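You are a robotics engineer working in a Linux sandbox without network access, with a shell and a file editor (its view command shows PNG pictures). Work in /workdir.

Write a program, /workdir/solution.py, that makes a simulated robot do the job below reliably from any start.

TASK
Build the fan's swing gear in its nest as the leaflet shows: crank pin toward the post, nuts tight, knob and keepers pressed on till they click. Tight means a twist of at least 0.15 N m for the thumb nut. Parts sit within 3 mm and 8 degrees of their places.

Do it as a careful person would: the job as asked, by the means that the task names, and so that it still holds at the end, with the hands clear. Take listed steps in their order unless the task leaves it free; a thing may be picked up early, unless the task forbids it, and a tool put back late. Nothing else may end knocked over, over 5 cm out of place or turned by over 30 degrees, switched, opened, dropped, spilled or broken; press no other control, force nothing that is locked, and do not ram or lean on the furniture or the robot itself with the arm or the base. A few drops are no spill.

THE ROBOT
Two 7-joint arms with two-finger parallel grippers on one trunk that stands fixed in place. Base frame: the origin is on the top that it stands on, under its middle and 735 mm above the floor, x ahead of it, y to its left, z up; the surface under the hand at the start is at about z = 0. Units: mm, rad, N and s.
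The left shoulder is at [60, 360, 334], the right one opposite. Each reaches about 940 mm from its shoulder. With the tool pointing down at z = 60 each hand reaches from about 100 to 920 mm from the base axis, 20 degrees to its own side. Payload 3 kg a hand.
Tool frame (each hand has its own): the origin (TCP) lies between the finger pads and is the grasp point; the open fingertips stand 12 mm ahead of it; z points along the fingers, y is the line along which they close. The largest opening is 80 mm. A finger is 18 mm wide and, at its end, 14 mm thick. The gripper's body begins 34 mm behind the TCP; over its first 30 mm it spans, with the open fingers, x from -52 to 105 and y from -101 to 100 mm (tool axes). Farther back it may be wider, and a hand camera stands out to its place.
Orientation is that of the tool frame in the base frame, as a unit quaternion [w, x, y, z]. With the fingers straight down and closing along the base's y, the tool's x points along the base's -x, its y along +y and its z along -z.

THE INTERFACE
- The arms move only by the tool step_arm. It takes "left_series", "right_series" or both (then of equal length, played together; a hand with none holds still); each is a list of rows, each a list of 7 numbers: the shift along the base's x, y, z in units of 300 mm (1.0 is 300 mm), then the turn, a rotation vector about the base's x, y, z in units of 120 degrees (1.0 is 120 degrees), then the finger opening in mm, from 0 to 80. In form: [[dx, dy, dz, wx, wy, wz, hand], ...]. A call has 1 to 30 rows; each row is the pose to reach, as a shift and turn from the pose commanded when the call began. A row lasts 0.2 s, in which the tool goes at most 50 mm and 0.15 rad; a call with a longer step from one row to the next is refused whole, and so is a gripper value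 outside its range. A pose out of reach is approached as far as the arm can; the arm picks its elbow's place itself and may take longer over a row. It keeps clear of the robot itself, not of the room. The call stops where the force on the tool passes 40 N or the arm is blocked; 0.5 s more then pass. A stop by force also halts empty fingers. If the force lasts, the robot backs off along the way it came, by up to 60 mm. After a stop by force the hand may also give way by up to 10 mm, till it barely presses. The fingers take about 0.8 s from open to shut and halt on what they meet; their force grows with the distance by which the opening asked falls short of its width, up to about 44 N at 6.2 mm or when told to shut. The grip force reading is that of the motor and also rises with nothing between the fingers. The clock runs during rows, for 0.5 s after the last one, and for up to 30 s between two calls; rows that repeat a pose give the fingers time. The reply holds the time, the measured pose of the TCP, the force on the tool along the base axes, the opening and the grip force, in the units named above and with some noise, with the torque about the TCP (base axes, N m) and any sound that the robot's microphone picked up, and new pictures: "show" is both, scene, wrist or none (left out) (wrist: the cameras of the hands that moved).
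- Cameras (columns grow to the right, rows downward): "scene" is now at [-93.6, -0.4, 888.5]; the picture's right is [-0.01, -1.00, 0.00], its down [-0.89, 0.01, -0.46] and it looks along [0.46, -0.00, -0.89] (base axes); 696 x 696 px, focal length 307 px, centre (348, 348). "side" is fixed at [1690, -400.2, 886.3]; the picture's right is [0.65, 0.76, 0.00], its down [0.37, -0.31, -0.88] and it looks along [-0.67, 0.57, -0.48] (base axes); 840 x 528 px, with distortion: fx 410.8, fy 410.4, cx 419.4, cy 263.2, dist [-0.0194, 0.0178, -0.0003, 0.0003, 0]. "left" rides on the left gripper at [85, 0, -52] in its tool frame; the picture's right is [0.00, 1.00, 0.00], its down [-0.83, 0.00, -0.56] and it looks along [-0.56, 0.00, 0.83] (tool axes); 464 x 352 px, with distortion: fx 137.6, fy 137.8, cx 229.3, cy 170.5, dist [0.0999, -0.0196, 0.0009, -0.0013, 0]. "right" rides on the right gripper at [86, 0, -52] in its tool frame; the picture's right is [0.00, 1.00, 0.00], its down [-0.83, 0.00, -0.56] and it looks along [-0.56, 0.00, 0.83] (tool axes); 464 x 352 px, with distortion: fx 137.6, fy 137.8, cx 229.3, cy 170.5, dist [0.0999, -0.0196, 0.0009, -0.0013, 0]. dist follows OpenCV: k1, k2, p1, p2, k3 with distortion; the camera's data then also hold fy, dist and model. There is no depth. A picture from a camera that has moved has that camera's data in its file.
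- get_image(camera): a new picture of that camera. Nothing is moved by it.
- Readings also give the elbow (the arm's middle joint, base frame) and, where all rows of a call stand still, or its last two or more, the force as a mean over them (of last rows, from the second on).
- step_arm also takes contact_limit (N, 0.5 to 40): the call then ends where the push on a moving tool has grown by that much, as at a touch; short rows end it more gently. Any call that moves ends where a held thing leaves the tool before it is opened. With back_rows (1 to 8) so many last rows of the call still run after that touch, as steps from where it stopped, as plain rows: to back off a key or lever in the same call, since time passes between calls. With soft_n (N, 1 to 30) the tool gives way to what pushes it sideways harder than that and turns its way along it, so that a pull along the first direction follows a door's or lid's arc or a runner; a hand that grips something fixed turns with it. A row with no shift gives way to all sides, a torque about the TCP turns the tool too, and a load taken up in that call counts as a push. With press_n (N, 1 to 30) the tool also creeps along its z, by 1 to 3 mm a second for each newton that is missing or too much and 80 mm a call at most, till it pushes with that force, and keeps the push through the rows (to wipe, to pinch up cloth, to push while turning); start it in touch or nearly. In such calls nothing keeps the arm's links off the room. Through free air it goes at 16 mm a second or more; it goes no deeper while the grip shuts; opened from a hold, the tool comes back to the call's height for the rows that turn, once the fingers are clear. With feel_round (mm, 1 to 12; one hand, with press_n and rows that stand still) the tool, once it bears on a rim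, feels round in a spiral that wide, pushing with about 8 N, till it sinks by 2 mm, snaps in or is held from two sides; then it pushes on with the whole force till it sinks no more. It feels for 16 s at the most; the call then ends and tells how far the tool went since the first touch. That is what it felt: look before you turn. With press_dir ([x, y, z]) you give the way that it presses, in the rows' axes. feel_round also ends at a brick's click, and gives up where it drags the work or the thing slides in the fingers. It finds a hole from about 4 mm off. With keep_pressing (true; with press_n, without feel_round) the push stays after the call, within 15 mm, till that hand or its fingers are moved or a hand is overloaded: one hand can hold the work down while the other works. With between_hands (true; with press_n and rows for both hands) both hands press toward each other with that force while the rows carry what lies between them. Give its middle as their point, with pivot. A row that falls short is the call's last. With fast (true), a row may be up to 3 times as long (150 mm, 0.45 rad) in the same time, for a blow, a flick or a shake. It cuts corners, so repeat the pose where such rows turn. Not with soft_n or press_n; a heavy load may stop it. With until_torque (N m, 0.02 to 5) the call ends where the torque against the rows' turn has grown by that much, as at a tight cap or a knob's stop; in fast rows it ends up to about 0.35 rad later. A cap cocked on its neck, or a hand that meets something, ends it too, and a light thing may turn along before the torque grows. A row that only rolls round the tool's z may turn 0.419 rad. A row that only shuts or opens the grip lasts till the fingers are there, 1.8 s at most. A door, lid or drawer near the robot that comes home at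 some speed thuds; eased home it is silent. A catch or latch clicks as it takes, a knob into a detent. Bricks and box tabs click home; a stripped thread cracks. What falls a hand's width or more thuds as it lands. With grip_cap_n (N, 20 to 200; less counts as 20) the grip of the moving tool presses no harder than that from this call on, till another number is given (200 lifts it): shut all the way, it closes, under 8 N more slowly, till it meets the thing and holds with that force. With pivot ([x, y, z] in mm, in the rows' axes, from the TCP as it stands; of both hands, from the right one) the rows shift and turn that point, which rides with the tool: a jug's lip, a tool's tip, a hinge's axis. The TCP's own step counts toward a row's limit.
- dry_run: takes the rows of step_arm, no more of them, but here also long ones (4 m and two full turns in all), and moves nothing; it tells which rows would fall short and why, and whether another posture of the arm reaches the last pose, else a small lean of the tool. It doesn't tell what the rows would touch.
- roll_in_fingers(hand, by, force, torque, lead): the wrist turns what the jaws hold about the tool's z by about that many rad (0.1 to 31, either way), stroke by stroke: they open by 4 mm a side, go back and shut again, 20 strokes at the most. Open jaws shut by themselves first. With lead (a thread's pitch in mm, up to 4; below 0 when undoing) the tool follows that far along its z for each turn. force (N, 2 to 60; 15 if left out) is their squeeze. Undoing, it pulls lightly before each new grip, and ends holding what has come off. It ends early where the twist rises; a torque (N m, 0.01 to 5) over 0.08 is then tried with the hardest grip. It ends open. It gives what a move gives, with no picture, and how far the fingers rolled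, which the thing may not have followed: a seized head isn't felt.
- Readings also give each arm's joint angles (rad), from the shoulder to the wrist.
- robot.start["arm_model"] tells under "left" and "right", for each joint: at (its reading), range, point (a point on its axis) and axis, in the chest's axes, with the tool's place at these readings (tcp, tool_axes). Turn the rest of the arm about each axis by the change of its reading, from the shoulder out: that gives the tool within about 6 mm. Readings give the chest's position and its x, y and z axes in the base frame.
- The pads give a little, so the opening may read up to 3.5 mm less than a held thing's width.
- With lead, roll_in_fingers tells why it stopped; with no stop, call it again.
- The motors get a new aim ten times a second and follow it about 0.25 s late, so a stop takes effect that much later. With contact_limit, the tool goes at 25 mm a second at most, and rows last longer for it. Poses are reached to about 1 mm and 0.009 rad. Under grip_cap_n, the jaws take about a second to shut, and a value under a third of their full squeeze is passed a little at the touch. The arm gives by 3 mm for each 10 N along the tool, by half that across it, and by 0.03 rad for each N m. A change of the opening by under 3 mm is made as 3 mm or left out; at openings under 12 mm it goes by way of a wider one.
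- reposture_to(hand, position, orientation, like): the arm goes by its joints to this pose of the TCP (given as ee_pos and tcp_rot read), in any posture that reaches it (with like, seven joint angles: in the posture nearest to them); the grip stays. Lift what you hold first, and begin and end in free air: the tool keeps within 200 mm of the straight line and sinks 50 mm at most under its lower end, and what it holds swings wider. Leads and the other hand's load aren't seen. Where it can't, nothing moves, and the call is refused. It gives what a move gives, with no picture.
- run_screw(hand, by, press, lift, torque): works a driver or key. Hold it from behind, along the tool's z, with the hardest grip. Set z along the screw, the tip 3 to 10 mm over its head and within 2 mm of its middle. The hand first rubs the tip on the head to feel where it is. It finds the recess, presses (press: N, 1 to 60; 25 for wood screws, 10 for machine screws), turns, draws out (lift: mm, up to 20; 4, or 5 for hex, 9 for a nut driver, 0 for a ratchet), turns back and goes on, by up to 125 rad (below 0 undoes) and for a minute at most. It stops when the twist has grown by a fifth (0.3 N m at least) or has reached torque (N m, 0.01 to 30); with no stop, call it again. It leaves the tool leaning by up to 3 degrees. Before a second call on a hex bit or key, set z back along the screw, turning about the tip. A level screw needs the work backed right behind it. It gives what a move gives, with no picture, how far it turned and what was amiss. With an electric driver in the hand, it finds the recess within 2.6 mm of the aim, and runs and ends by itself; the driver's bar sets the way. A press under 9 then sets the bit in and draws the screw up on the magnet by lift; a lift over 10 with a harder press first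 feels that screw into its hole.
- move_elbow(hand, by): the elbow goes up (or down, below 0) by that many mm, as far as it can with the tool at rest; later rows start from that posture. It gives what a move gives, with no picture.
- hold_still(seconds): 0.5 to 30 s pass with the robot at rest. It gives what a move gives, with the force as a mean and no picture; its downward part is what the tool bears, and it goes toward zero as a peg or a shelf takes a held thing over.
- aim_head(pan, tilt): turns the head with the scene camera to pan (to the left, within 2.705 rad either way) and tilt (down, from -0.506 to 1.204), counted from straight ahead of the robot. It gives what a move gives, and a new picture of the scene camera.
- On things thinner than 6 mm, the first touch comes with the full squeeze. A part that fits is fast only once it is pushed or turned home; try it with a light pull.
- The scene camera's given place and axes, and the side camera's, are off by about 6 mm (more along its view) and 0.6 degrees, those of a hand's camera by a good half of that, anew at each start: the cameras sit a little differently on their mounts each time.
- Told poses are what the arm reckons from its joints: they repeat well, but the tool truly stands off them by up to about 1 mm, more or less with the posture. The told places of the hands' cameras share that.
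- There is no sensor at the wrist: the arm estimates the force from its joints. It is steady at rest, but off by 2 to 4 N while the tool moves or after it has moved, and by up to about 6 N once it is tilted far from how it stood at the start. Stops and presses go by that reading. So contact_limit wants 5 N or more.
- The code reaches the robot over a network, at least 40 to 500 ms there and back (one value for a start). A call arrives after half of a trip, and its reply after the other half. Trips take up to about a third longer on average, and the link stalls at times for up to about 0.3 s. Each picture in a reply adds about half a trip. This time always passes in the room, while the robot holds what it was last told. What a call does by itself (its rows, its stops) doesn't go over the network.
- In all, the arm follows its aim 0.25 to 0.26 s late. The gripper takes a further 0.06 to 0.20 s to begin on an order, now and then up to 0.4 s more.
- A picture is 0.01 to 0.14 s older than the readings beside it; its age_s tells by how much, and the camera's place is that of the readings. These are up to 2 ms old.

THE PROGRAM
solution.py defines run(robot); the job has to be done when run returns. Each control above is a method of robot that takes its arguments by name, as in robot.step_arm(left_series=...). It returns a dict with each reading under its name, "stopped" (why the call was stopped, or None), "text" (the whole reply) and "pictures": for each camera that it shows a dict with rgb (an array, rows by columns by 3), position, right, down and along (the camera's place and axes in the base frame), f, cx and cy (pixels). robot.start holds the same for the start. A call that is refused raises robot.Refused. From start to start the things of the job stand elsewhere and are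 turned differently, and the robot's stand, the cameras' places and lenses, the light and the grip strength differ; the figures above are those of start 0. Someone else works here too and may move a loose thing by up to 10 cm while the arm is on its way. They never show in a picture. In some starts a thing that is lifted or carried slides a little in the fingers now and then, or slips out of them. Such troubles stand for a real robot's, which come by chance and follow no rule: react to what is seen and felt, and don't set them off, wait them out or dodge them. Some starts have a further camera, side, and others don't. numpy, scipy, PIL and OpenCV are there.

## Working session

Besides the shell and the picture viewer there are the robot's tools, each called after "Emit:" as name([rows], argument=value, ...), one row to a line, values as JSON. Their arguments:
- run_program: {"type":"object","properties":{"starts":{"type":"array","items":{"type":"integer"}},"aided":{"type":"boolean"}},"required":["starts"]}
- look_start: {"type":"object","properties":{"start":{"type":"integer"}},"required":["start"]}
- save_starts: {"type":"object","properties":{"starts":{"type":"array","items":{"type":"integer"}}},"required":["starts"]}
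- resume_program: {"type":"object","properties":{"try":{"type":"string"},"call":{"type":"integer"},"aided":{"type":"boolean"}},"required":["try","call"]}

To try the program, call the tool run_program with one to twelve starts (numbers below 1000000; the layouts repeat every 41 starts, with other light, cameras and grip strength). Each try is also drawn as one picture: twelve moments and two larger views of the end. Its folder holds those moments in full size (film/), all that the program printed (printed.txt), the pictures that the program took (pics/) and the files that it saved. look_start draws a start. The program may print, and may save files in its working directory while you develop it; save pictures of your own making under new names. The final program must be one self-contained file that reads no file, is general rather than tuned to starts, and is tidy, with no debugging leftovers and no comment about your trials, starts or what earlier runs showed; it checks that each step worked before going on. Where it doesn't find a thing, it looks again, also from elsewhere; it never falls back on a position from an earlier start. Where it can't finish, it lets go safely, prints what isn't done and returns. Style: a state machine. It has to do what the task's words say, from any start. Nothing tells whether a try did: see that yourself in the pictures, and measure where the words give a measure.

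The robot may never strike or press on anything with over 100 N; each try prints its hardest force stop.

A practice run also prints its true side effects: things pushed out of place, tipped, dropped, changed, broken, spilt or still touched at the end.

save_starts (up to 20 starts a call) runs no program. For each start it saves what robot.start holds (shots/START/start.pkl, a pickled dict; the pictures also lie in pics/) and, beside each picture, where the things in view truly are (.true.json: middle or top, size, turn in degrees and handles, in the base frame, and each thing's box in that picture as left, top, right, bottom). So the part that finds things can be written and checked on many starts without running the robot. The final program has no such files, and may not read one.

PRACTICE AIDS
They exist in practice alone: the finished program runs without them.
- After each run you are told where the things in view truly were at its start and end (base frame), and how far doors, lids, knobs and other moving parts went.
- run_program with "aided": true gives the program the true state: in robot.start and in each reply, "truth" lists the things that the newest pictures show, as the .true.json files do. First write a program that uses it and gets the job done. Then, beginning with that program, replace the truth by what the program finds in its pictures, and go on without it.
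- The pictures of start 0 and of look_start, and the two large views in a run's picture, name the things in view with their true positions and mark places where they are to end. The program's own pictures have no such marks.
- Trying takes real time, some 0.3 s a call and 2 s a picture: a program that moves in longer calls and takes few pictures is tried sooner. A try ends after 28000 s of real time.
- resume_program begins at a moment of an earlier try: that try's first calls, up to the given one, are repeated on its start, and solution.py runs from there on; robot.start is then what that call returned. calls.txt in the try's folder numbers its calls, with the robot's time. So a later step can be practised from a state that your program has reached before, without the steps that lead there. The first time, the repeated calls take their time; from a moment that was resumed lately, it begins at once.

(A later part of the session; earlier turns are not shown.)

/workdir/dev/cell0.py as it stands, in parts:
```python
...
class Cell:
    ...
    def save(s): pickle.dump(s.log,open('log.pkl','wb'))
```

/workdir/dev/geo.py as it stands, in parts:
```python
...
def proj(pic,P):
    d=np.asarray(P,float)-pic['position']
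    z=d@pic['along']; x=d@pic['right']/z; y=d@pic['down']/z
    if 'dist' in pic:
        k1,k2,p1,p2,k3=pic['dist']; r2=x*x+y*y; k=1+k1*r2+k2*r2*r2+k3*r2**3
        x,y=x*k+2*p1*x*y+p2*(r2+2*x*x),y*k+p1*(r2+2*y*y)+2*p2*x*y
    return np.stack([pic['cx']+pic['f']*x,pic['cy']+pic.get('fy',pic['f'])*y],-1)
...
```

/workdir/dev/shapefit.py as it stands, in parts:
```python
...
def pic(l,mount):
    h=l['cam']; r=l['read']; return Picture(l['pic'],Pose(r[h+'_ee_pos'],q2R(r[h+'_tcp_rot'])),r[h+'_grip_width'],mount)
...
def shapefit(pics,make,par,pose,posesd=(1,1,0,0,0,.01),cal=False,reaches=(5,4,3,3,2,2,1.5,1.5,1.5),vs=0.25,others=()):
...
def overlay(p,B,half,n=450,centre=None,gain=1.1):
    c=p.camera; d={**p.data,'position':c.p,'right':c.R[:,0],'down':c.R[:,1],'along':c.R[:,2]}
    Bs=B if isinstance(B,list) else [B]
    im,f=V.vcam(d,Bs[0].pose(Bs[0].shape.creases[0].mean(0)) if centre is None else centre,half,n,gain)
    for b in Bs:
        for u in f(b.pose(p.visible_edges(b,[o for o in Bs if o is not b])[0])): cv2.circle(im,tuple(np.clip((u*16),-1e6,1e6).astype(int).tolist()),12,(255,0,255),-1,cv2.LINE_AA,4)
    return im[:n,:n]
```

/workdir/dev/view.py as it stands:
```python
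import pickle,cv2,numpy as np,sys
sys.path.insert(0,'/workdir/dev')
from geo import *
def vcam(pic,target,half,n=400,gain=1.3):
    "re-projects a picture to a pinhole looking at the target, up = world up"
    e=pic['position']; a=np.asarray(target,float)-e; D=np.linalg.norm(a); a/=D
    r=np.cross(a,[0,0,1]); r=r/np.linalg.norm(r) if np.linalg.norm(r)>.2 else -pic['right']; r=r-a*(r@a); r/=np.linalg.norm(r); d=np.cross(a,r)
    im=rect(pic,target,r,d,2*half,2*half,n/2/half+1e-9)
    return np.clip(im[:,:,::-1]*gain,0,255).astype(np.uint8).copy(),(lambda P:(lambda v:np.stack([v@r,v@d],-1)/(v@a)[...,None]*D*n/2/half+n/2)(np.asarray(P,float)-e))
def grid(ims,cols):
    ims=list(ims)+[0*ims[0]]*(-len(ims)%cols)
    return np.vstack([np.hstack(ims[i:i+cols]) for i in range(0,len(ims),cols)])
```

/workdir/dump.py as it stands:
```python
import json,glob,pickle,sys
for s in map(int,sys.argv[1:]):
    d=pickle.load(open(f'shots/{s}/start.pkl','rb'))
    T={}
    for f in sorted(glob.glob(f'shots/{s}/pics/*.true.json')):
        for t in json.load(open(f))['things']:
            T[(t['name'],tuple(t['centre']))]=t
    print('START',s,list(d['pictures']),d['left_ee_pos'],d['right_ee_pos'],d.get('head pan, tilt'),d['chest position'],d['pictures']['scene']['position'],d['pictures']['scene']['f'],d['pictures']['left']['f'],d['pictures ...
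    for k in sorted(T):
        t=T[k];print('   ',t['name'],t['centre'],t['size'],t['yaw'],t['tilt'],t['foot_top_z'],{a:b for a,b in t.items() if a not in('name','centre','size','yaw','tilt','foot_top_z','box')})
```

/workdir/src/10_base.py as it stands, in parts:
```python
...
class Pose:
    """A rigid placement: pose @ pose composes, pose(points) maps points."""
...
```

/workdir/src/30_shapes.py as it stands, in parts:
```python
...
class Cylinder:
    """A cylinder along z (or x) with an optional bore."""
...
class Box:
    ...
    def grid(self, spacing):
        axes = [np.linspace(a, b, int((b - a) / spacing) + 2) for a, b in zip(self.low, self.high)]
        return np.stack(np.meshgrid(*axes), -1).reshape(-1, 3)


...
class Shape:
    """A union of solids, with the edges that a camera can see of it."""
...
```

```bash
cd /workdir; python3 dump.py 0 1; cat dev/geo.py; ls start0/pics pics | head -50; cat solution.py | tail -80
```

```text
START 0 ['scene', 'right', 'left', 'side'] [623.3, 251.9, 315.5] [517.1, -203.6, 296.6] [-0.007, 1.091] [-0.1, -0.2, 334.1] [-9.360e+01 -4.000e-01  8.885e+02] 306.7 137.6 [ 0.0999 -0.0196  0.0009 -0.0013  0.    ] (352, 464, 3)
    clutch spindle [270.0, 300.0, 44.0] [15.0, 15.0, 63.0] -90.0 0 [12.0, 75.0] {}
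    crank gear [338.0, 314.0, 44.0] [43.0, 43.0, 63.0] -12.0 0 [12.0, 75.0] {}
    gear case [360.0, 32.0, 45.0] [162.0, 98.0, 66.0] -90.0 0 [12.0, 78.0] {}
    gear case lid [430.0, -175.0, 23.0] [116.0, 100.0, 22.0] -90.0 0 [12.0, 34.0] {}
    idler gear [428.0, 297.0, 23.0] [35.0, 35.0, 22.0] 142.0 0 [12.0, 34.0] {}
    link keeper [331.0, -378.0, 6.0] [13.0, 13.0, 12.0] -165.0 0 [0.0, 12.0] {}
    link keeper [477.0, -273.0, 18.0] [13.0, 13.0, 12.0] -108.0 0 [12.0, 24.0] {}
    pull knob [204.0, -385.0, 9.0] [20.0, 20.0, 18.0] 158.0 0 [0.0, 18.0] {}
    swing gear board [360.0, 50.0, 14.0] [840.0, 320.0, 27.0] -90.0 0 [0.0, 27.0] {}
    swing gear leaflet [632.0, 50.0, 133.0] [420.0, 193.0, 265.0] -90.0 0 [0.0, 265.0] {}
    swing link [335.0, -150.0, 23.0] [72.0, 15.0, 5.0] -90.0 0 [20.0, 25.0] {}
    thumb nut [140.0, -249.0, 7.0] [25.0, 24.0, 13.0] 85.0 0 [0.0, 13.0] {}
    thumb nut [259.0, -103.0, 19.0] [25.0, 24.0, 13.0] -156.0 0 [12.0, 25.0] {}
    worm gear [417.0, 244.0, 20.0] [27.0, 27.0, 16.0] 165.0 0 [12.0, 28.0] {}
    worm shaft [294.0, 220.0, 26.0] [14.0, 83.0, 14.0] -90.0 0 [19.0, 33.0] {}
START 1 ['scene', 'right', 'left', 'side'] [555.4, 69.7, 348.0] [505.1, -338.8, 320.0] [-0.192, 1.129] [0.0, -0.0, 334.0] [-97.6 -12.1 886.1] 278.0 137.6 [ 0.0999 -0.0196  0.0009 -0.0013  0.    ] (352, 464, 3)
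    clutch spindle [270.0, 200.0, 44.0] [15.0, 15.0, 63.0] -90.0 0 [12.0, 75.0] {}
    crank gear [361.0, 212.0, 44.0] [43.0, 43.0, 63.0] -36.0 0 [12.0, 75.0] {}
    gear case [360.0, -68.0, 45.0] [162.0, 98.0, 66.0] -90.0 0 [12.0, 78.0] {}
    gear case lid [430.0, -275.0, 23.0] [116.0, 100.0, 22.0] -90.0 0 [12.0, 34.0] {}
    idler gear [405.0, 319.0, 23.0] [35.0, 35.0, 22.0] 19.0 0 [12.0, 34.0] {}
    link keeper [363.0, -436.0, 18.0] [13.0, 13.0, 12.0] 50.0 0 [12.0, 24.0] {}
    link keeper [416.0, -363.0, 18.0] [13.0, 13.0, 12.0] 66.0 0 [12.0, 24.0] {}
    pull knob [189.0, -345.0, 9.0] [20.0, 20.0, 18.0] 80.0 0 [0.0, 18.0] {}
    swing gear board [360.0, -50.0, 14.0] [840.0, 320.0, 27.0] -90.0 0 [0.0, 27.0] {}
    swing gear leaflet [632.0, -50.0, 133.0] [420.0, 193.0, 265.0] -90.0 0 [0.0, 265.0] {}
    swing link [335.0, -250.0, 23.0] [72.0, 15.0, 5.0] -90.0 0 [20.0, 25.0] {}
    thumb nut [238.0, -245.0, 19.0] [25.0, 24.0, 13.0] -55.0 0 [12.0, 25.0] {}
    worm gear [499.0, 28.0, 20.0] [27.0, 27.0, 16.0] -34.0 0 [12.0, 28.0] {}
    worm shaft [294.0, 120.0, 26.0] [14.0, 83.0, 14.0] -90.0 0 [19.0, 33.0] {}
import numpy as np,cv2
def proj(pic,P):
    d=np.asarray(P,float)-pic['position']
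    z=d@pic['along']; x=d@pic['right']/z; y=d@pic['down']/z
    if 'dist' in pic:
        k1,k2,p1,p2,k3=pic['dist']; r2=x*x+y*y; k=1+k1*r2+k2*r2*r2+k3*r2**3
        x,y=x*k+2*p1*x*y+p2*(r2+2*x*x),y*k+p1*(r2+2*y*y)+2*p2*x*y
    return np.stack([pic['cx']+pic['f']*x,pic['cy']+pic.get('fy',pic['f'])*y],-1)
def rect(pic,o,ex,ey,w,h,s):
    X,Y=np.meshgrid(np.arange(int(w*s))/s-w/2,np.arange(int(h*s))/s-h/2)
    P=np.asarray(o,float)+X[...,None]*np.asarray(ex,float)+Y[...,None]*np.asarray(ey,float)
    uv=proj(pic,P).astype(np.float32)
    return cv2.remap(pic['rgb'],uv[...,0],uv[...,1],cv2.INTER_CUBIC)
from scipy.spatial.transform import Rotation as Rot
def unproj(pic,uv):
    uv=np.asarray(uv,float); xd=(uv[...,0]-pic['cx'])/pic['f']; yd=(uv[...,1]-pic['cy'])/pic.get('fy',pic['f']); x,y=xd,yd
    if 'dist' in pic:
        k1,k2,p1,p2,k3=pic['dist']
        for _ in range(20):
            r2=x*x+y*y; k=1+k1*r2+k2*r2*r2+k3*r2**3
            x,y=(xd-2*p1*x*y-p2*(r2+2*x*x))/k,(yd-p1*(r2+2*y*y)-2*p2*x*y)/k
    return x[...,None]*pic['right']+y[...,None]*pic['down']+pic['along']
def corr(pic,c):
    A=np.stack([pic['right'],pic['down'],pic['along']],1); B=A@Rot.from_rotvec(c[3:6]).as_matrix()
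    return {**pic,'position':pic['position']+A@c[:3],'right':B[:,0],'down':B[:,1],'along':B[:,2]}
pics:

start0/pics:
000_left.json
000_left.png
000_right.json
000_right.png
000_scene.json
000_scene.png
000_side.json
000_side.png
            for i, j in zip(chain, chain[1:]):
                if (i, j) not in free and not self.swing_is_free(nodes[i], nodes[j]):
                    cost[i, j] = cost[j, i] = 1e4
                    break
                free.add((i, j))
            else:
                return list(nodes[chain[1:]])

    def swing(self, goal):
        """Goes by the joints to a posture."""
        if np.abs(goal - self.q).max() < 0.01:
            return
        for q in self.route(goal):
            p, R = forward(self.hand, q)
            x, y, z, w = Rotation.from_matrix(R).as_quat().tolist()
            try:
                reply = self.cell.note(self.robot.reposture_to(
                    hand=self.hand, position=p.tolist(), orientation=[w, x, y, z], like=q.tolist()))
            except self.robot.Refused as refusal:
                raise Trouble(f'the {self.hand} arm refused a posture: {refusal}') from None
            self.aim = self.tool if reply['stopped'] else Pose(p, R)
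            if reply['stopped']:
                raise Trouble(f'the {self.hand} arm was stopped: {reply["stopped"]}')

    def travel(self, tool):
        """Brings the tool to a pose in free air, in a handy posture."""
        found = self.best_posture(tool, near=self.q)
        if found is None:
            raise Trouble(f'the {self.hand} arm has no posture for {tool.p.round()}')
        self.swing(found[0])

    def withdraw(self):
        self.swing(WITHDRAWN[self.hand])
import pickle,time
rad=np.radians
np.set_printoptions(precision=2,suppress=True,linewidth=200)
class Cell:
    def __init__(s,robot,bx,by):
        s.robot=robot; s.reply=robot.start; s.log=[]
        s.surroundings=Body([Box((-600,600),(-900,-680),(0,2000)),Box((0,1,),(0,1),(-999,-998))],Pose((bx,by,0)))
        leaf=Box((0,200),(-212,212),(0,305)); s.leaf=Body([leaf],Pose((bx+173,by,0),rot_y(rad(29))))
        class U:
            def distance(_,p,a=s.surroundings): return np.minimum(a.distance(p),s.leaf.distance(p))
        s.surroundings=U()
        s.arms={h:Arm(s,h) for h in HANDS}
    def note(s,r): s.reply=r; return r
    def gap_to_things(s,p): return 100
    def shot(s,cam,tag):
        r=s.robot.get_image(camera=cam)
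        s.log.append({'tag':tag,'cam':cam,'pic':r['pictures'][cam],'read':{k:v for k,v in s.reply.items() if k not in('pictures','truth')},'truth':r.get('truth')}); return r
    def save(s): pickle.dump(s.log,open('log.pkl','wb'))
def run(robot):
    c=Cell(robot,360,-50); L,R=c.arms['left'],c.arms['right']
    def view(a,target,yaw,lean,dist,tag,zmin=0):
        # target on the ray half way between the TCP and the spot under the camera
        T=tool_pose((0,0,0),rad(yaw),rad(lean)); d=unit(vec(-45,0,85)); eye=vec(85,0,-52)
        T=Pose(vec(*target)-T.R@(eye+d*dist),T.R)
        if T.p[2]<zmin: T=T.raised(zmin-T.p[2])
        try:
            hi=T.raised(max(0,108-T.p[2])); a.travel(hi)
            if hi.p[2]>T.p[2]: a.go(T)
            c.shot(a.hand,tag)
            if hi.p[2]>T.p[2]: a.go(hi)
        except Trouble as e: print(tag,yaw,lean,e)
    R.withdraw()
    for yaw,lean in ((0,0),(-60,0),(-120,0),(-170,0),(60,0),(0,-30),(-90,-30),(-90,30),(0,30),(60,-30),(-90,-50),(0,-50)):
        view(L,(360,-55,35),yaw,lean,150 if lean>-40 else 170,'case',100)
    for tag,t,zmin in (('shaft',(294,120,26),58),('spindle',(270,200,44),95),('axle',(270,270,32),95),('crank',(361,212,44),95),('idler',(405,319,23),52),('worm',(480,28,20),95)):
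        for yaw,lean in ((0,0),(-90,0),(-90,-30),(-150,-30),(40,-35)) if tag!='worm' else ((0,0),(-60,0),(0,-30),(60,-30)):
            view(L,t,yaw,lean,105,tag,zmin if tag!='shaft' else 95)
    L.withdraw()
    for tag,t,zmin in (('lid',(430,-275,25),55),('link',(335,-250,23),55),('nut',(238,-245,19),45),('keeper',(363,-436,18),45)):
        for yaw,lean in ((0,0),(90,0),(90,-30),(170,-25),(-40,-30),(40,30)):
            view(R,t,yaw,lean,100 if tag!='lid' else 130,tag,zmin if tag=='keeper' else 60 if tag!='link' else 95)
    for yaw,lean in ((0,0),(90,0),(150,0),(90,-30),(0,-30),(90,30)):
        view(R,(360,-55,35),yaw,lean,150,'case',100)
    for g in (40,20,0): R.set_opening(g); c.shot('right','fingers'); print(g,R.width,c.reply['time_s'])
    T=tool_pose((600,-50,100),0); x,y,z,w=Rotation.from_matrix(T.R).as_quat().tolist()
    c.save()
    print(robot.dry_run(right_series=R.rows(T,1e3,0,0))['text'])
```

View /workdir/start0/pics/000_scene.png

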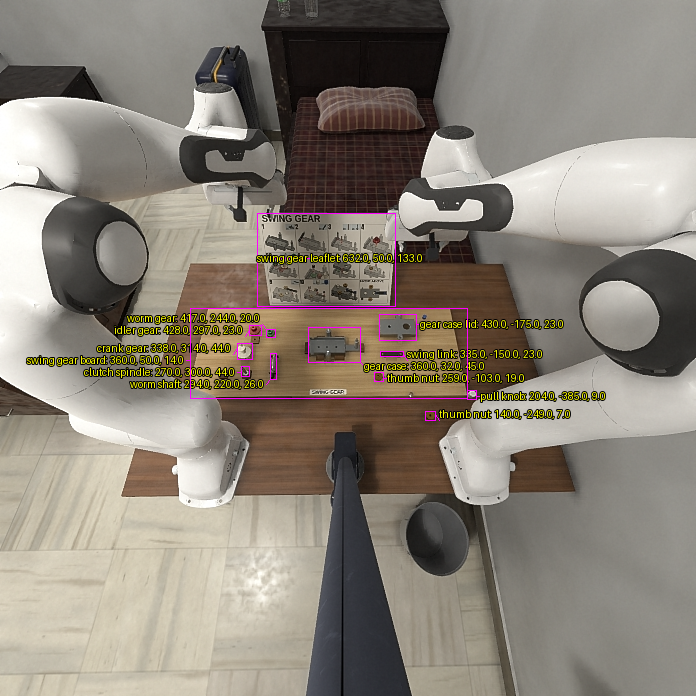

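```bash
cd /workdir; ls runs/*/ | head -80; ls /tmp/*.png /tmp/*.py /tmp/*.npy 2>/dev/null | head -80
```

```text
runs/002_start0/:
calls.txt
film
film.png
log.pkl
pics
printed.txt
solution.py

runs/003_start0/:
calls.txt
film
film.png
log.pkl
pics
printed.txt
solution.py

runs/004_start0/:
calls.txt
film
film.png
log.pkl
pics
printed.txt
solution.py

runs/005_start1/:
calls.txt
film
film.png
pics
printed.txt
solution.py

runs/006_start1/:
calls.txt
dry.pkl
film
film.png
log.pkl
pics
printed.txt
solution.py

runs/007_start1/:
calls.txt
film
film.png
log.pkl
pics
printed.txt
solution.py
/tmp/a.py
/tmp/cal.npy
/tmp/m.png
/tmp/m2.png
/tmp/m3.png
/tmp/mountL.npy
```

```bash
cd /workdir; cat /tmp/a.py; python3 - <<'E'
import pickle
for r in ('002_start0','003_start0','004_start0'):
    L=pickle.load(open(f'runs/{r}/log.pkl','rb'))
    print(r,[(i,l.get('tag'),l.get('cam')) if isinstance(l,dict) else type(l) for i,l in enumerate(L)])
E
```

```text
exec(open('dev/shapefit.py').read())
L=pickle.load(open('runs/007_start1/log.pkl','rb'))
P=[pic(l,np.zeros(6)) for l in L if l['tag']=='case']
def case(w,y0,y1,top,wall,floor,h1,h2,h3,hr,sx,sy,sr,sz,pr,pz,py,por,poz,ppr,ppz,aw,az,s0,s1,sb,ae,nz,nx,n0,n1,n2,n3,nw,ne,nf,nv):
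    S=[]
    for s in(1,-1):
        X=sorted((s*w,s*(w-wall))); N=sorted((s*(w+.5),s*nx))
        S+=[Box(X,(y0,s0),(floor,top)),Box(X,(s1,y1),(floor,top)),Box(X,(s0,s1),(floor,sb)),Cylinder(sr,0,sz,(s*sx,sy)),Cylinder(pr,sz,pz,(s*sx,sy)),Box(N,(n0,n1),(0,nz)),Box(N,(n2,n3),(0,nz))]
    S+=[Box((-w,w),(y0,y0+wall),(floor,top)),Box((-w,w),(y1-wall,y1),(floor,top)),Box((-nw,nw),(y1+.5,ne),(0,nz)),Box((-nv,nv),(nf,ae-.5),(0,nz))]
    S+=[Cylinder(12,0,floor,(0,h),hr) for h in(h1,h2,h3)]+[Box((-w,-5),(y0,y1),(0,floor)),Box((5,w),(y0,y1),(0,floor))]+[Box((-5,5),y,(0,floor)) for y in((y0,h3-5),(h3+5,h2-5),(h2+5,h1-5),(h1+5,y1))]
    S+=[Box((-aw,aw),(ae,y0),(0,az)),Cylinder(por,az,poz,(0,py)),Cylinder(ppr,poz,ppz,(0,py))]
    return Shape(*S)
par=dict(w=28,y0=-53,y1=63,top=27,wall=3,floor=12,h1=32.,h2=6,h3=-24,hr=3.3,sx=41,sy=0,sr=8,sz=47,pr=3,pz=62,py=-88,por=6,poz=53,ppr=3,ppz=66,aw=11,az=9,s0=47,s1=56,sb=20,ae=-99,nz=10,nx=40,n0=-48,n1=-18,n2=12,n3=38,nw=20,ne=75,nf=-111,nv=12)
par={k:(v,2) for k,v in par.items()}; par['sy']=(0,0)
t=time.time()
B=shapefit(P,case,par,Pose((360,-50,12)),(2,2,0,0,0,.01),cal=True,reaches=(6,5,4,3,3,2,2,1.5,1.5)); print(time.time()-t)
np.save('/tmp/mountL.npy',P[0].mount)
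cv2.imwrite('/tmp/m.png',V.grid([overlay(P[i],B,90,600,(360,-65,35)) for i in(0,2,5,7)],2))
002_start0 [(0, 'far', 'left'), (1, 'leaf', 'left'), (2, 'leaf', 'left'), (3, 'leaf', 'left'), (4, 'leaf', 'left'), (5, 'leaf', 'left'), (6, 'leaf', 'left'), (7, 'leaf', 'left'), (8, 'leaf', 'left'), (9, 'leaf', 'left'), (10, 'leaf', 'left'), (11, 'leaf', 'left'), (12, 'leaf', 'left'), (13, 'leaf', 'left'), (14, 'leaf', 'left'), (15, 'leaf', 'left'), (16, 'leaf', 'left'), (17, 'leaf', 'left'), (18, 'leaf', 'left'), (19, 'leaf', 'left'), (20, 'leaf', 'left'), (21, 'leaf', 'left')]
003_start0 [(0, 'over', 'left'), (1, 'case', 'left'), (2, 'case', 'left'), (3, 'case', 'left'), (4, 'case', 'left'), (5, 'case', 'left'), (6, 'case', 'left'), (7, 'case', 'left'), (8, 'shaft', 'left'), (9, 'shaft', 'left'), (10, 'pins', 'left'), (11, 'pins', 'left'), (12, 'crank', 'left'), (13, 'crank', 'left'), (14, 'gears', 'left'), (15, 'gears', 'left'), (16, 'gears', 'left'), (17, 'gears', 'left'), (18, 'over', 'right'), (19, 'lid', 'right'), (20, 'lid', 'right'), (21, 'link', 'right'), (22, 'link', 'right'), (23, 'nut', 'right'), (24, 'nut', 'right'), (25, 'spring', 'right'), (26, 'spring', 'right'), (27, 'knob', 'right'), (28, 'knob', 'right'), (29, 'keeper', 'right'), (30, 'keeper', 'right')]
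004_start0 [(0, 'hand', 'right'), (1, 'hand', 'right'), (2, 'hand', 'right'), (3, 'closed', 'left'), (4, 'hand', 'right'), (5, 'flip', 'scene'), (6, 'flip', 'scene'), (7, 'flip', 'scene')]
```

```bash
cd /workdir; python3 - <<'E'
import pickle,cv2,numpy as np,sys
sys.path.insert(0,'dev')
from geo import *
L=pickle.load(open('runs/002_start0/log.pkl','rb'))
for i,l in enumerate(L):
    p=l['pic']; print(i,p['position'].round(),p['along'].round(2))
# mosaic of the leaflet
s=np.radians(29); o=np.array([535,50,0.]); up=np.array([np.sin(s),0,np.cos(s)])
c=o+up*150
best=None
ims=[];ws=[]
X,Y=np.meshgrid(np.arange(int(440*3.6))/3.6-220,np.arange(int(310*3.6))/3.6-155)
P=c+X[...,None]*np.array([0,-1,0])+Y[...,None]*(-up)
for l in L[1:]:
    p=l['pic']; uv=proj(p,P).astype(np.float32); d=P-p['position']; z=d@p['along']
    w=-np.linalg.norm(d,axis=-1)-1e3*((uv[...,0]<5)|(uv[...,0]>458)|(uv[...,1]<5)|(uv[...,1]>190)|(z<10))
    ims.append(cv2.remap(p['rgb'],uv[...,0],uv[...,1],cv2.INTER_CUBIC)); ws.append(w)
k=np.argmax(ws,0); im=np.take_along_axis(np.array(ims),k[None,...,None],0)[0]
cv2.imwrite('/tmp/m.png',im[:,:,::-1])
E
```

```text
0 [330. 150. 244.] [ 0.94 -0.   -0.35]
1 [555. 211. 236.] [ 1.   -0.01 -0.1 ]
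2 [555. 156. 236.] [ 0.99 -0.   -0.1 ]
3 [556. 105. 236.] [ 1.  -0.  -0.1]
4 [556.  50. 236.] [ 1.  -0.  -0.1]
5 [555.  -5. 237.] [ 0.99 -0.   -0.1 ]
6 [555. -55. 236.] [ 0.99 -0.   -0.1 ]
7 [ 555. -110.  236.] [ 0.99 -0.   -0.1 ]
8 [519. 210. 183.] [ 0.98  0.   -0.19]
9 [519. 155. 183.] [ 0.98  0.   -0.19]
10 [519. 104. 184.] [ 0.98  0.   -0.19]
11 [519.  49. 184.] [ 0.98  0.   -0.19]
12 [519.  -6. 183.] [ 0.98  0.   -0.19]
13 [518. -55. 184.] [ 0.98  0.   -0.19]
14 [ 519. -110.  184.] [ 0.98  0.   -0.19]
15 [479. 210. 141.] [ 0.94 -0.   -0.35]
16 [479. 154. 141.] [ 0.94 -0.   -0.35]
17 [478. 105. 141.] [ 0.94 -0.   -0.35]
18 [478.  49. 142.] [ 0.94 -0.   -0.35]
19 [478.  -6. 141.] [ 0.94 -0.   -0.35]
20 [478. -56. 141.] [ 0.94 -0.   -0.35]
21 [ 479. -110.  141.] [ 0.94 -0.   -0.35]
```

View /tmp/m.png

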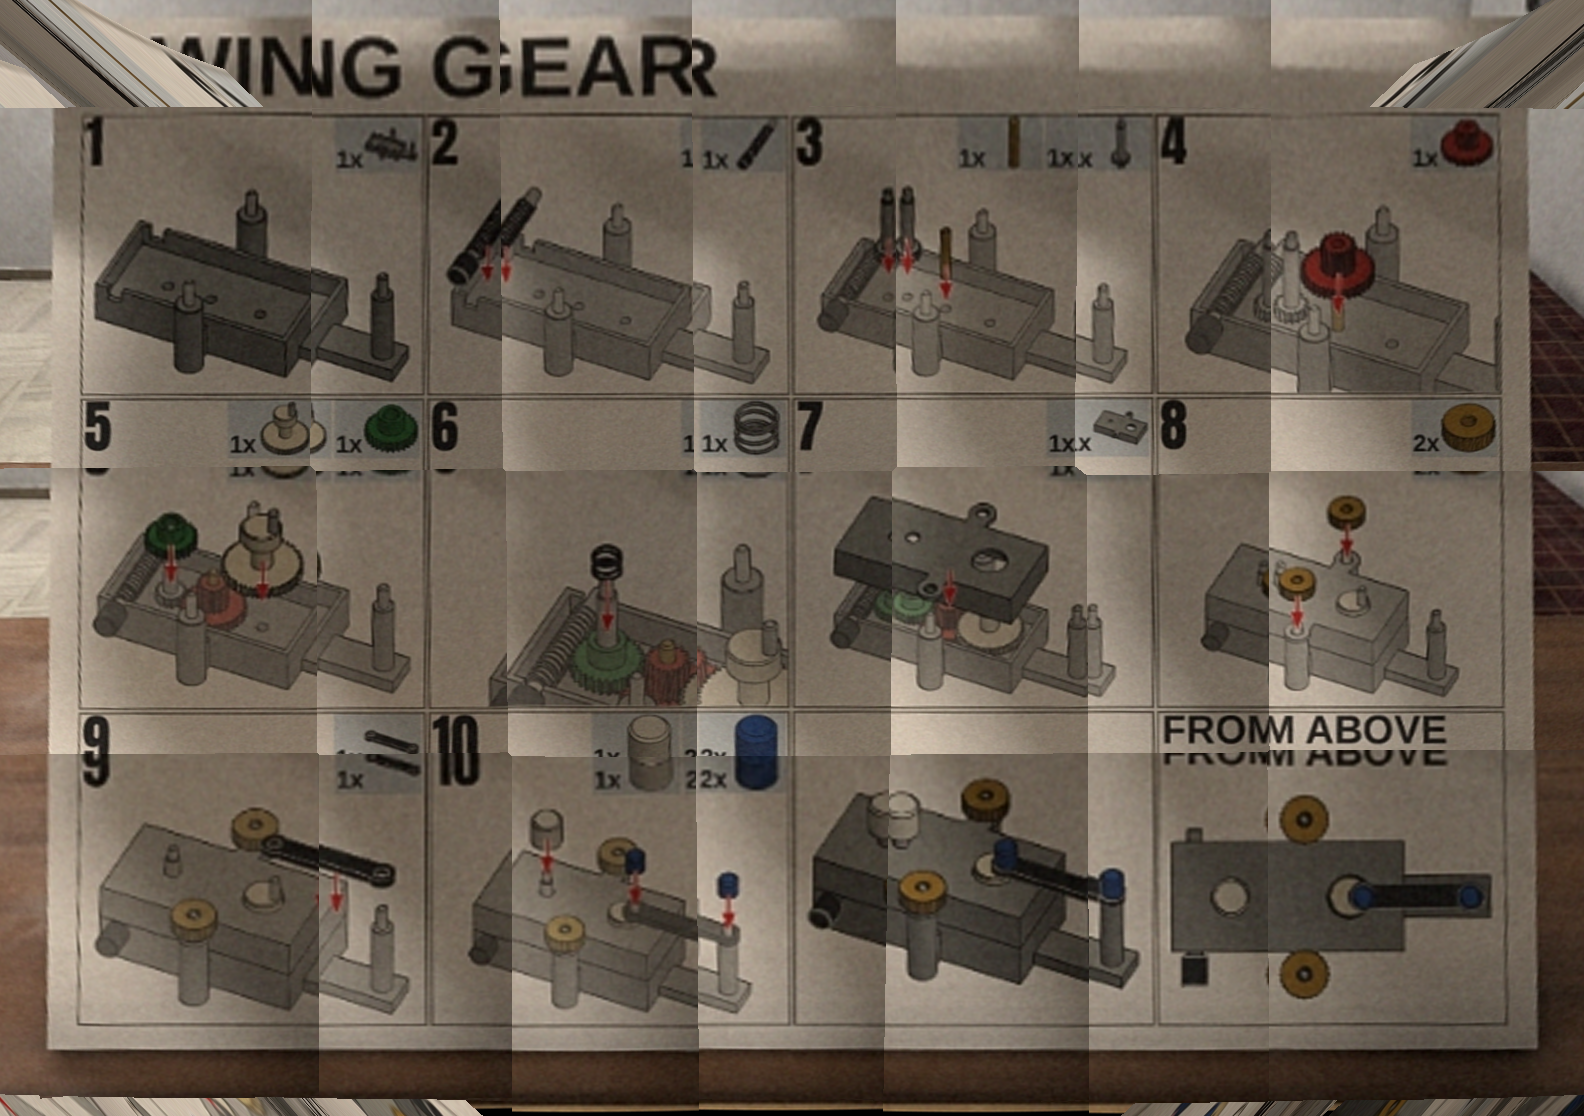

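```bash
cd /workdir; cat > /tmp/a.py <<'E'
exec(open('dev/shapefit.py').read())
L=pickle.load(open('runs/007_start1/log.pkl','rb'))
m=np.load('/tmp/mountL.npy'); print(m)
def vc(l,t,half,n=320,mount=None):
    p=pic(l,m if l['cam']=='left' else np.zeros(6)); c=p.camera; d={**p.data,'position':c.p,'right':c.R[:,0],'down':c.R[:,1],'along':c.R[:,2]}
    return V.vcam(d,t,half,n,1.2)[0]
ims=[]
for rng,t,h in ((range(11,16),(294,120,26),50),(range(16,21),(270,200,44),42),(range(25,30),(361,212,44),42),(range(30,35),(405,319,23),26)):
    ims+=[vc(L[i],t,h) for i in rng]
cv2.imwrite('/tmp/m.png',V.grid(ims,5))
ims=[]
for i,t,h in [(i,(499,28,20),24) for i in range(35,38)]+[(i,(238,-245,19),24) for i in (50,51)]+[(i,(430,-275,23),70) for i in range(38,43)]+[(i,(335,-250,23),45) for i in range(44,49)]+[(i,(270,270,32),35) for i in range(20,25)]:
    ims.append(vc(L[i],t,h))
cv2.imwrite('/tmp/m2.png',V.grid(ims,5))
E
python3 /tmp/a.py
```

```text
[ 0.14 -1.93 -1.92 -0.    0.01  0.  ]
```

View /tmp/m.png

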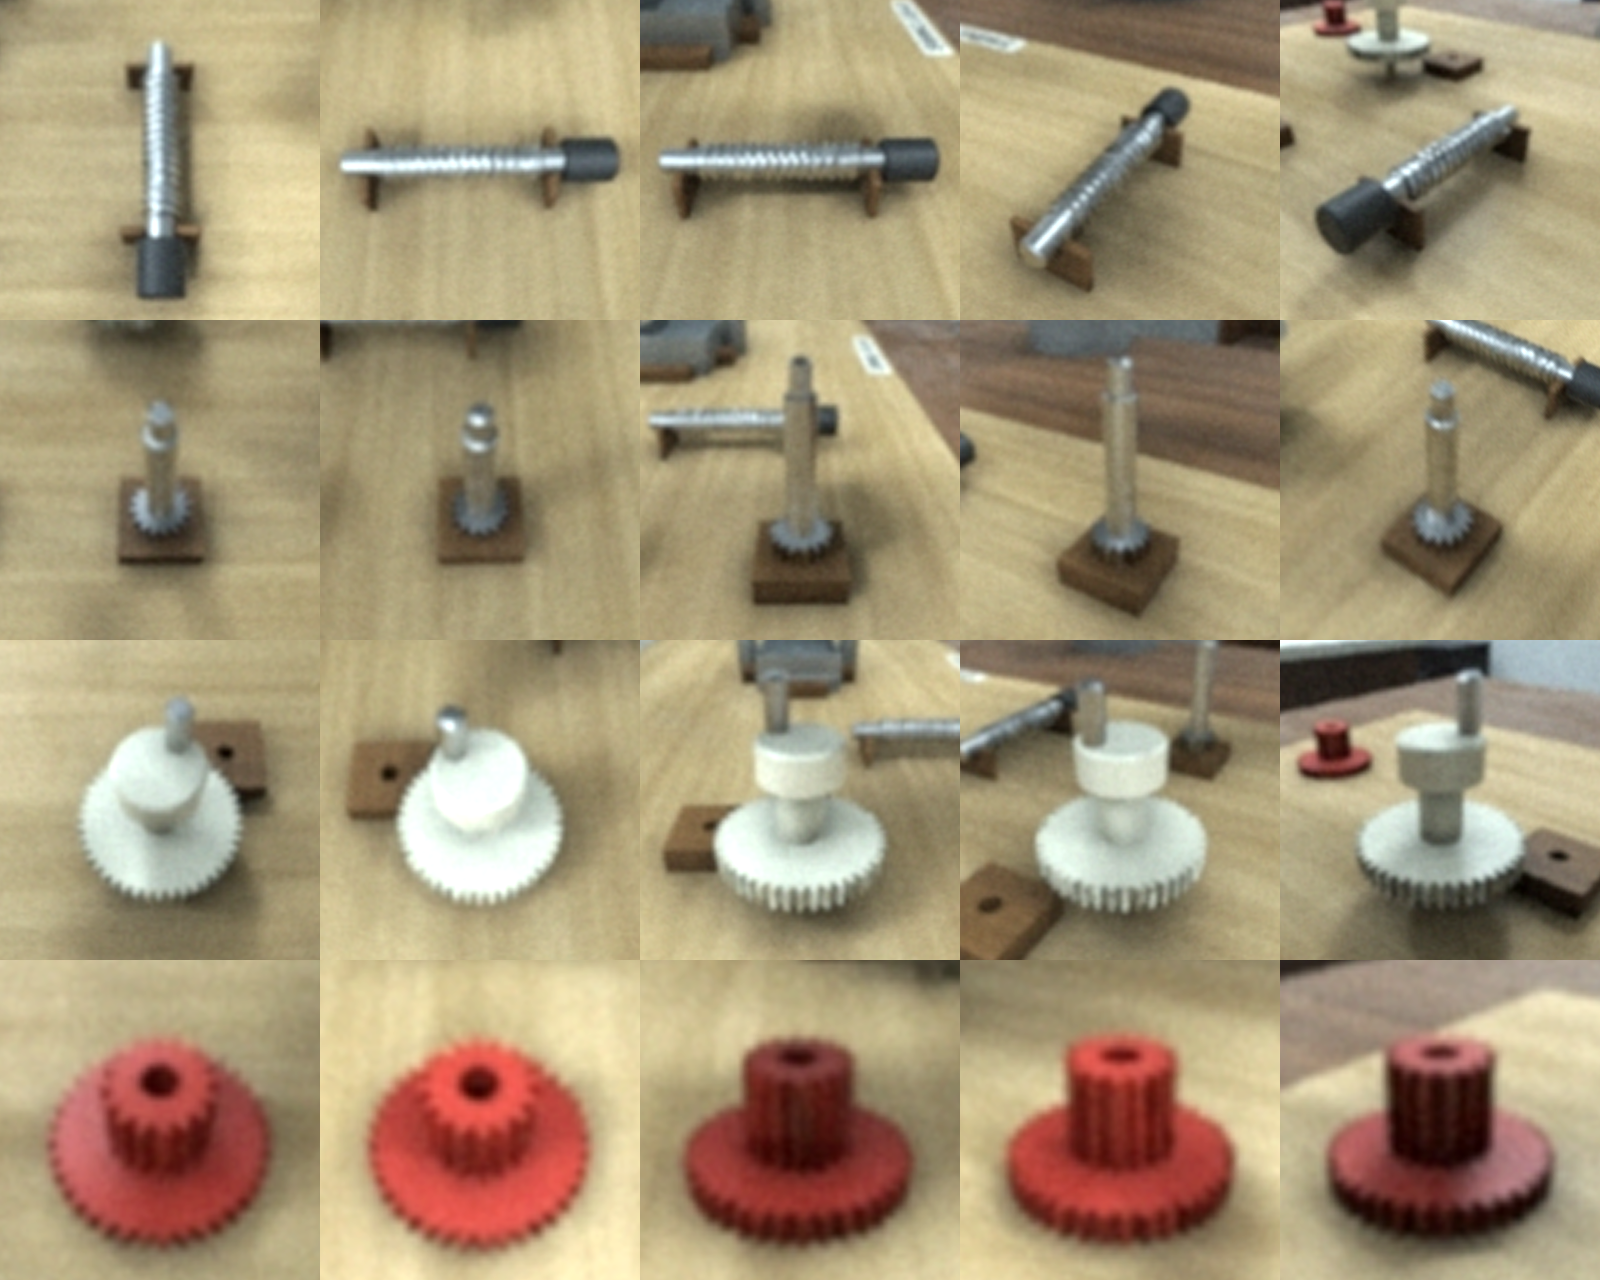

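View /tmp/m2.png

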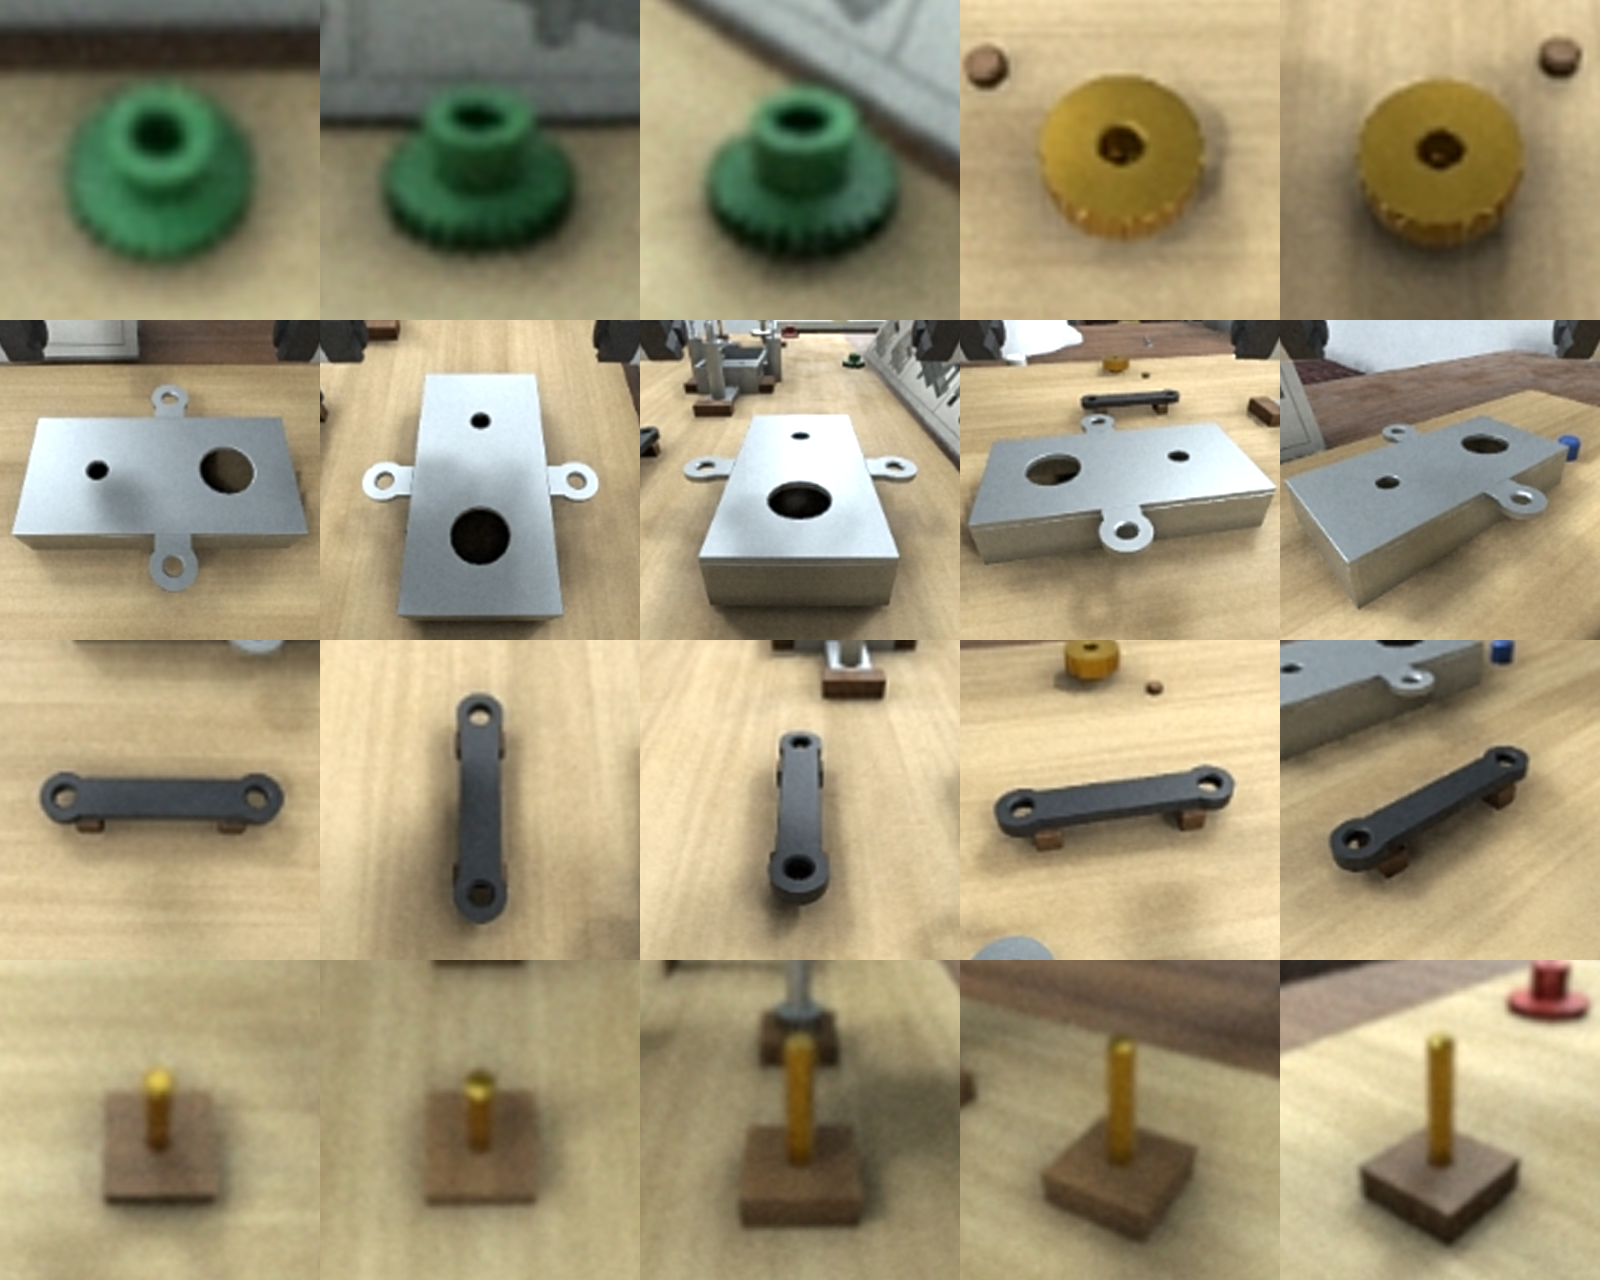

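```bash
cd /workdir; cat > /tmp/a.py <<'E'
exec(open('dev/shapefit.py').read())
L=pickle.load(open('runs/007_start1/log.pkl','rb'))
P=[pic(l,np.load('/tmp/mountL.npy')) for l in L if l['tag']=='case']
def case(w,y0,y1,top,wall,floor,h1,h2,h3,hr,sx,sy,sr,sz,pr,pz,py,por,poz,ppr,ppz,aw,az,s0,s1,sb,ae,nz,nx,n0,n1,n2,n3,nw,ne,nf,nv):
    S=[]
    for s in(1,-1):
        X=sorted((s*w,s*(w-wall))); N=sorted((s*(w+.5),s*nx))
        S+=[Box(X,(y0,s0),(floor,top)),Box(X,(s1,y1),(floor,top)),Box(X,(s0,s1),(floor,sb)),Cylinder(sr,0,sz,(s*sx,sy)),Cylinder(pr,sz,pz,(s*sx,sy)),Box(N,(n0,n1),(0,nz)),Box(N,(n2,n3),(0,nz))]
    S+=[Box((-w,w),(y0,y0+wall),(floor,top)),Box((-w,w),(y1-wall,y1),(floor,top)),Box((-nw,nw),(y1+.5,ne),(0,nz)),Box((-nv,nv),(nf,ae-.5),(0,nz))]
    S+=[Cylinder(12,0,floor,(0,h),hr) for h in(h1,h2,h3)]+[Box((-w,-5),(y0,y1),(0,floor)),Box((5,w),(y0,y1),(0,floor))]+[Box((-5,5),y,(0,floor)) for y in((y0,h3-5),(h3+5,h2-5),(h2+5,h1-5),(h1+5,y1))]
    S+=[Box((-aw,aw),(ae,y0),(0,az)),Cylinder(por,az,poz,(0,py)),Cylinder(ppr,poz,ppz,(0,py))]
    return Shape(*S)
par=dict(w=28,y0=-53,y1=63,top=26.5,wall=3,floor=12,h1=32.,h2=6,h3=-24,hr=3.3,sx=41,sy=0,sr=8,sz=45,pr=3,pz=60.5,py=-88,por=6,poz=52,ppr=3,ppz=66,aw=11,az=8,s0=47,s1=56,sb=19,ae=-99,nz=10,nx=43,n0=-50,n1=-18,n2=8,n3=40,nw=20,ne=77,nf=-114,nv=15)
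par={k:(v,1.5) for k,v in par.items()}; par['sy']=(0,0); par['wall']=(3,.2)
t=time.time()
B=shapefit(P,case,par,Pose((360,-50,12)),(2,2,0,0,0,.01),cal=True,reaches=(3,2,2,1.5,1.5)); print(time.time()-t)
np.save('/tmp/mountL2.npy',P[0].mount)
cv2.imwrite('/tmp/m.png',V.grid([overlay(P[i],B,90,700,(360,-65,35)) for i in(0,2,5,7)],2))
E
python3 /tmp/a.py
```

```text
{'w': '29.49~0.14', 'y0': '-53.52~0.26', 'y1': '63.99~0.31', 'top': '25.76~0.15', 'wall': '3.17~0.04', 'floor': '11.98~0.15', 'h1': '32.51~0.21', 'h2': '6.23~0.16', 'h3': '-24.24~0.20', 'hr': '2.53~0.06', 'sx': '41.51~0.20', 'sy': '0.00~0.00', 'sr': '7.95~0.05', 'sz': '44.74~0.23', 'pr': '2.67~0.06', 'pz': '60.52~0.32', 'py': '-89.20~0.43', 'por': '5.96~0.05', 'poz': '51.71~0.27', 'ppr': '2.93~0.06', 'ppz': '65.68~0.33', 'aw': '11.07~0.09', 'az': '7.68~0.16', 's0': '47.21~0.26', 's1': '56.31~0.29', 'sb': '17.13~0.24', 'ae': '-99.77~0.48', 'nz': '9.57~0.13', 'nx': '43.31~0.21', 'n0': '-50.41~0.28', 'n1': '-18.38~0.21', 'n2': '8.38~0.17', 'n3': '40.14~0.23', 'nw': '20.01~0.13', 'ne': '77.63~0.38', 'nf': '-114.38~0.55', 'nv': '14.89~0.11'}
pose [360.24 -49.77  12.  ] [0.   0.   0.09] mount [ 0.24 -1.69 -2.12] [-0.12  0.31  0.04] support 0.71 view sd [0.15 0.19 0.08]
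27.529791593551636
```

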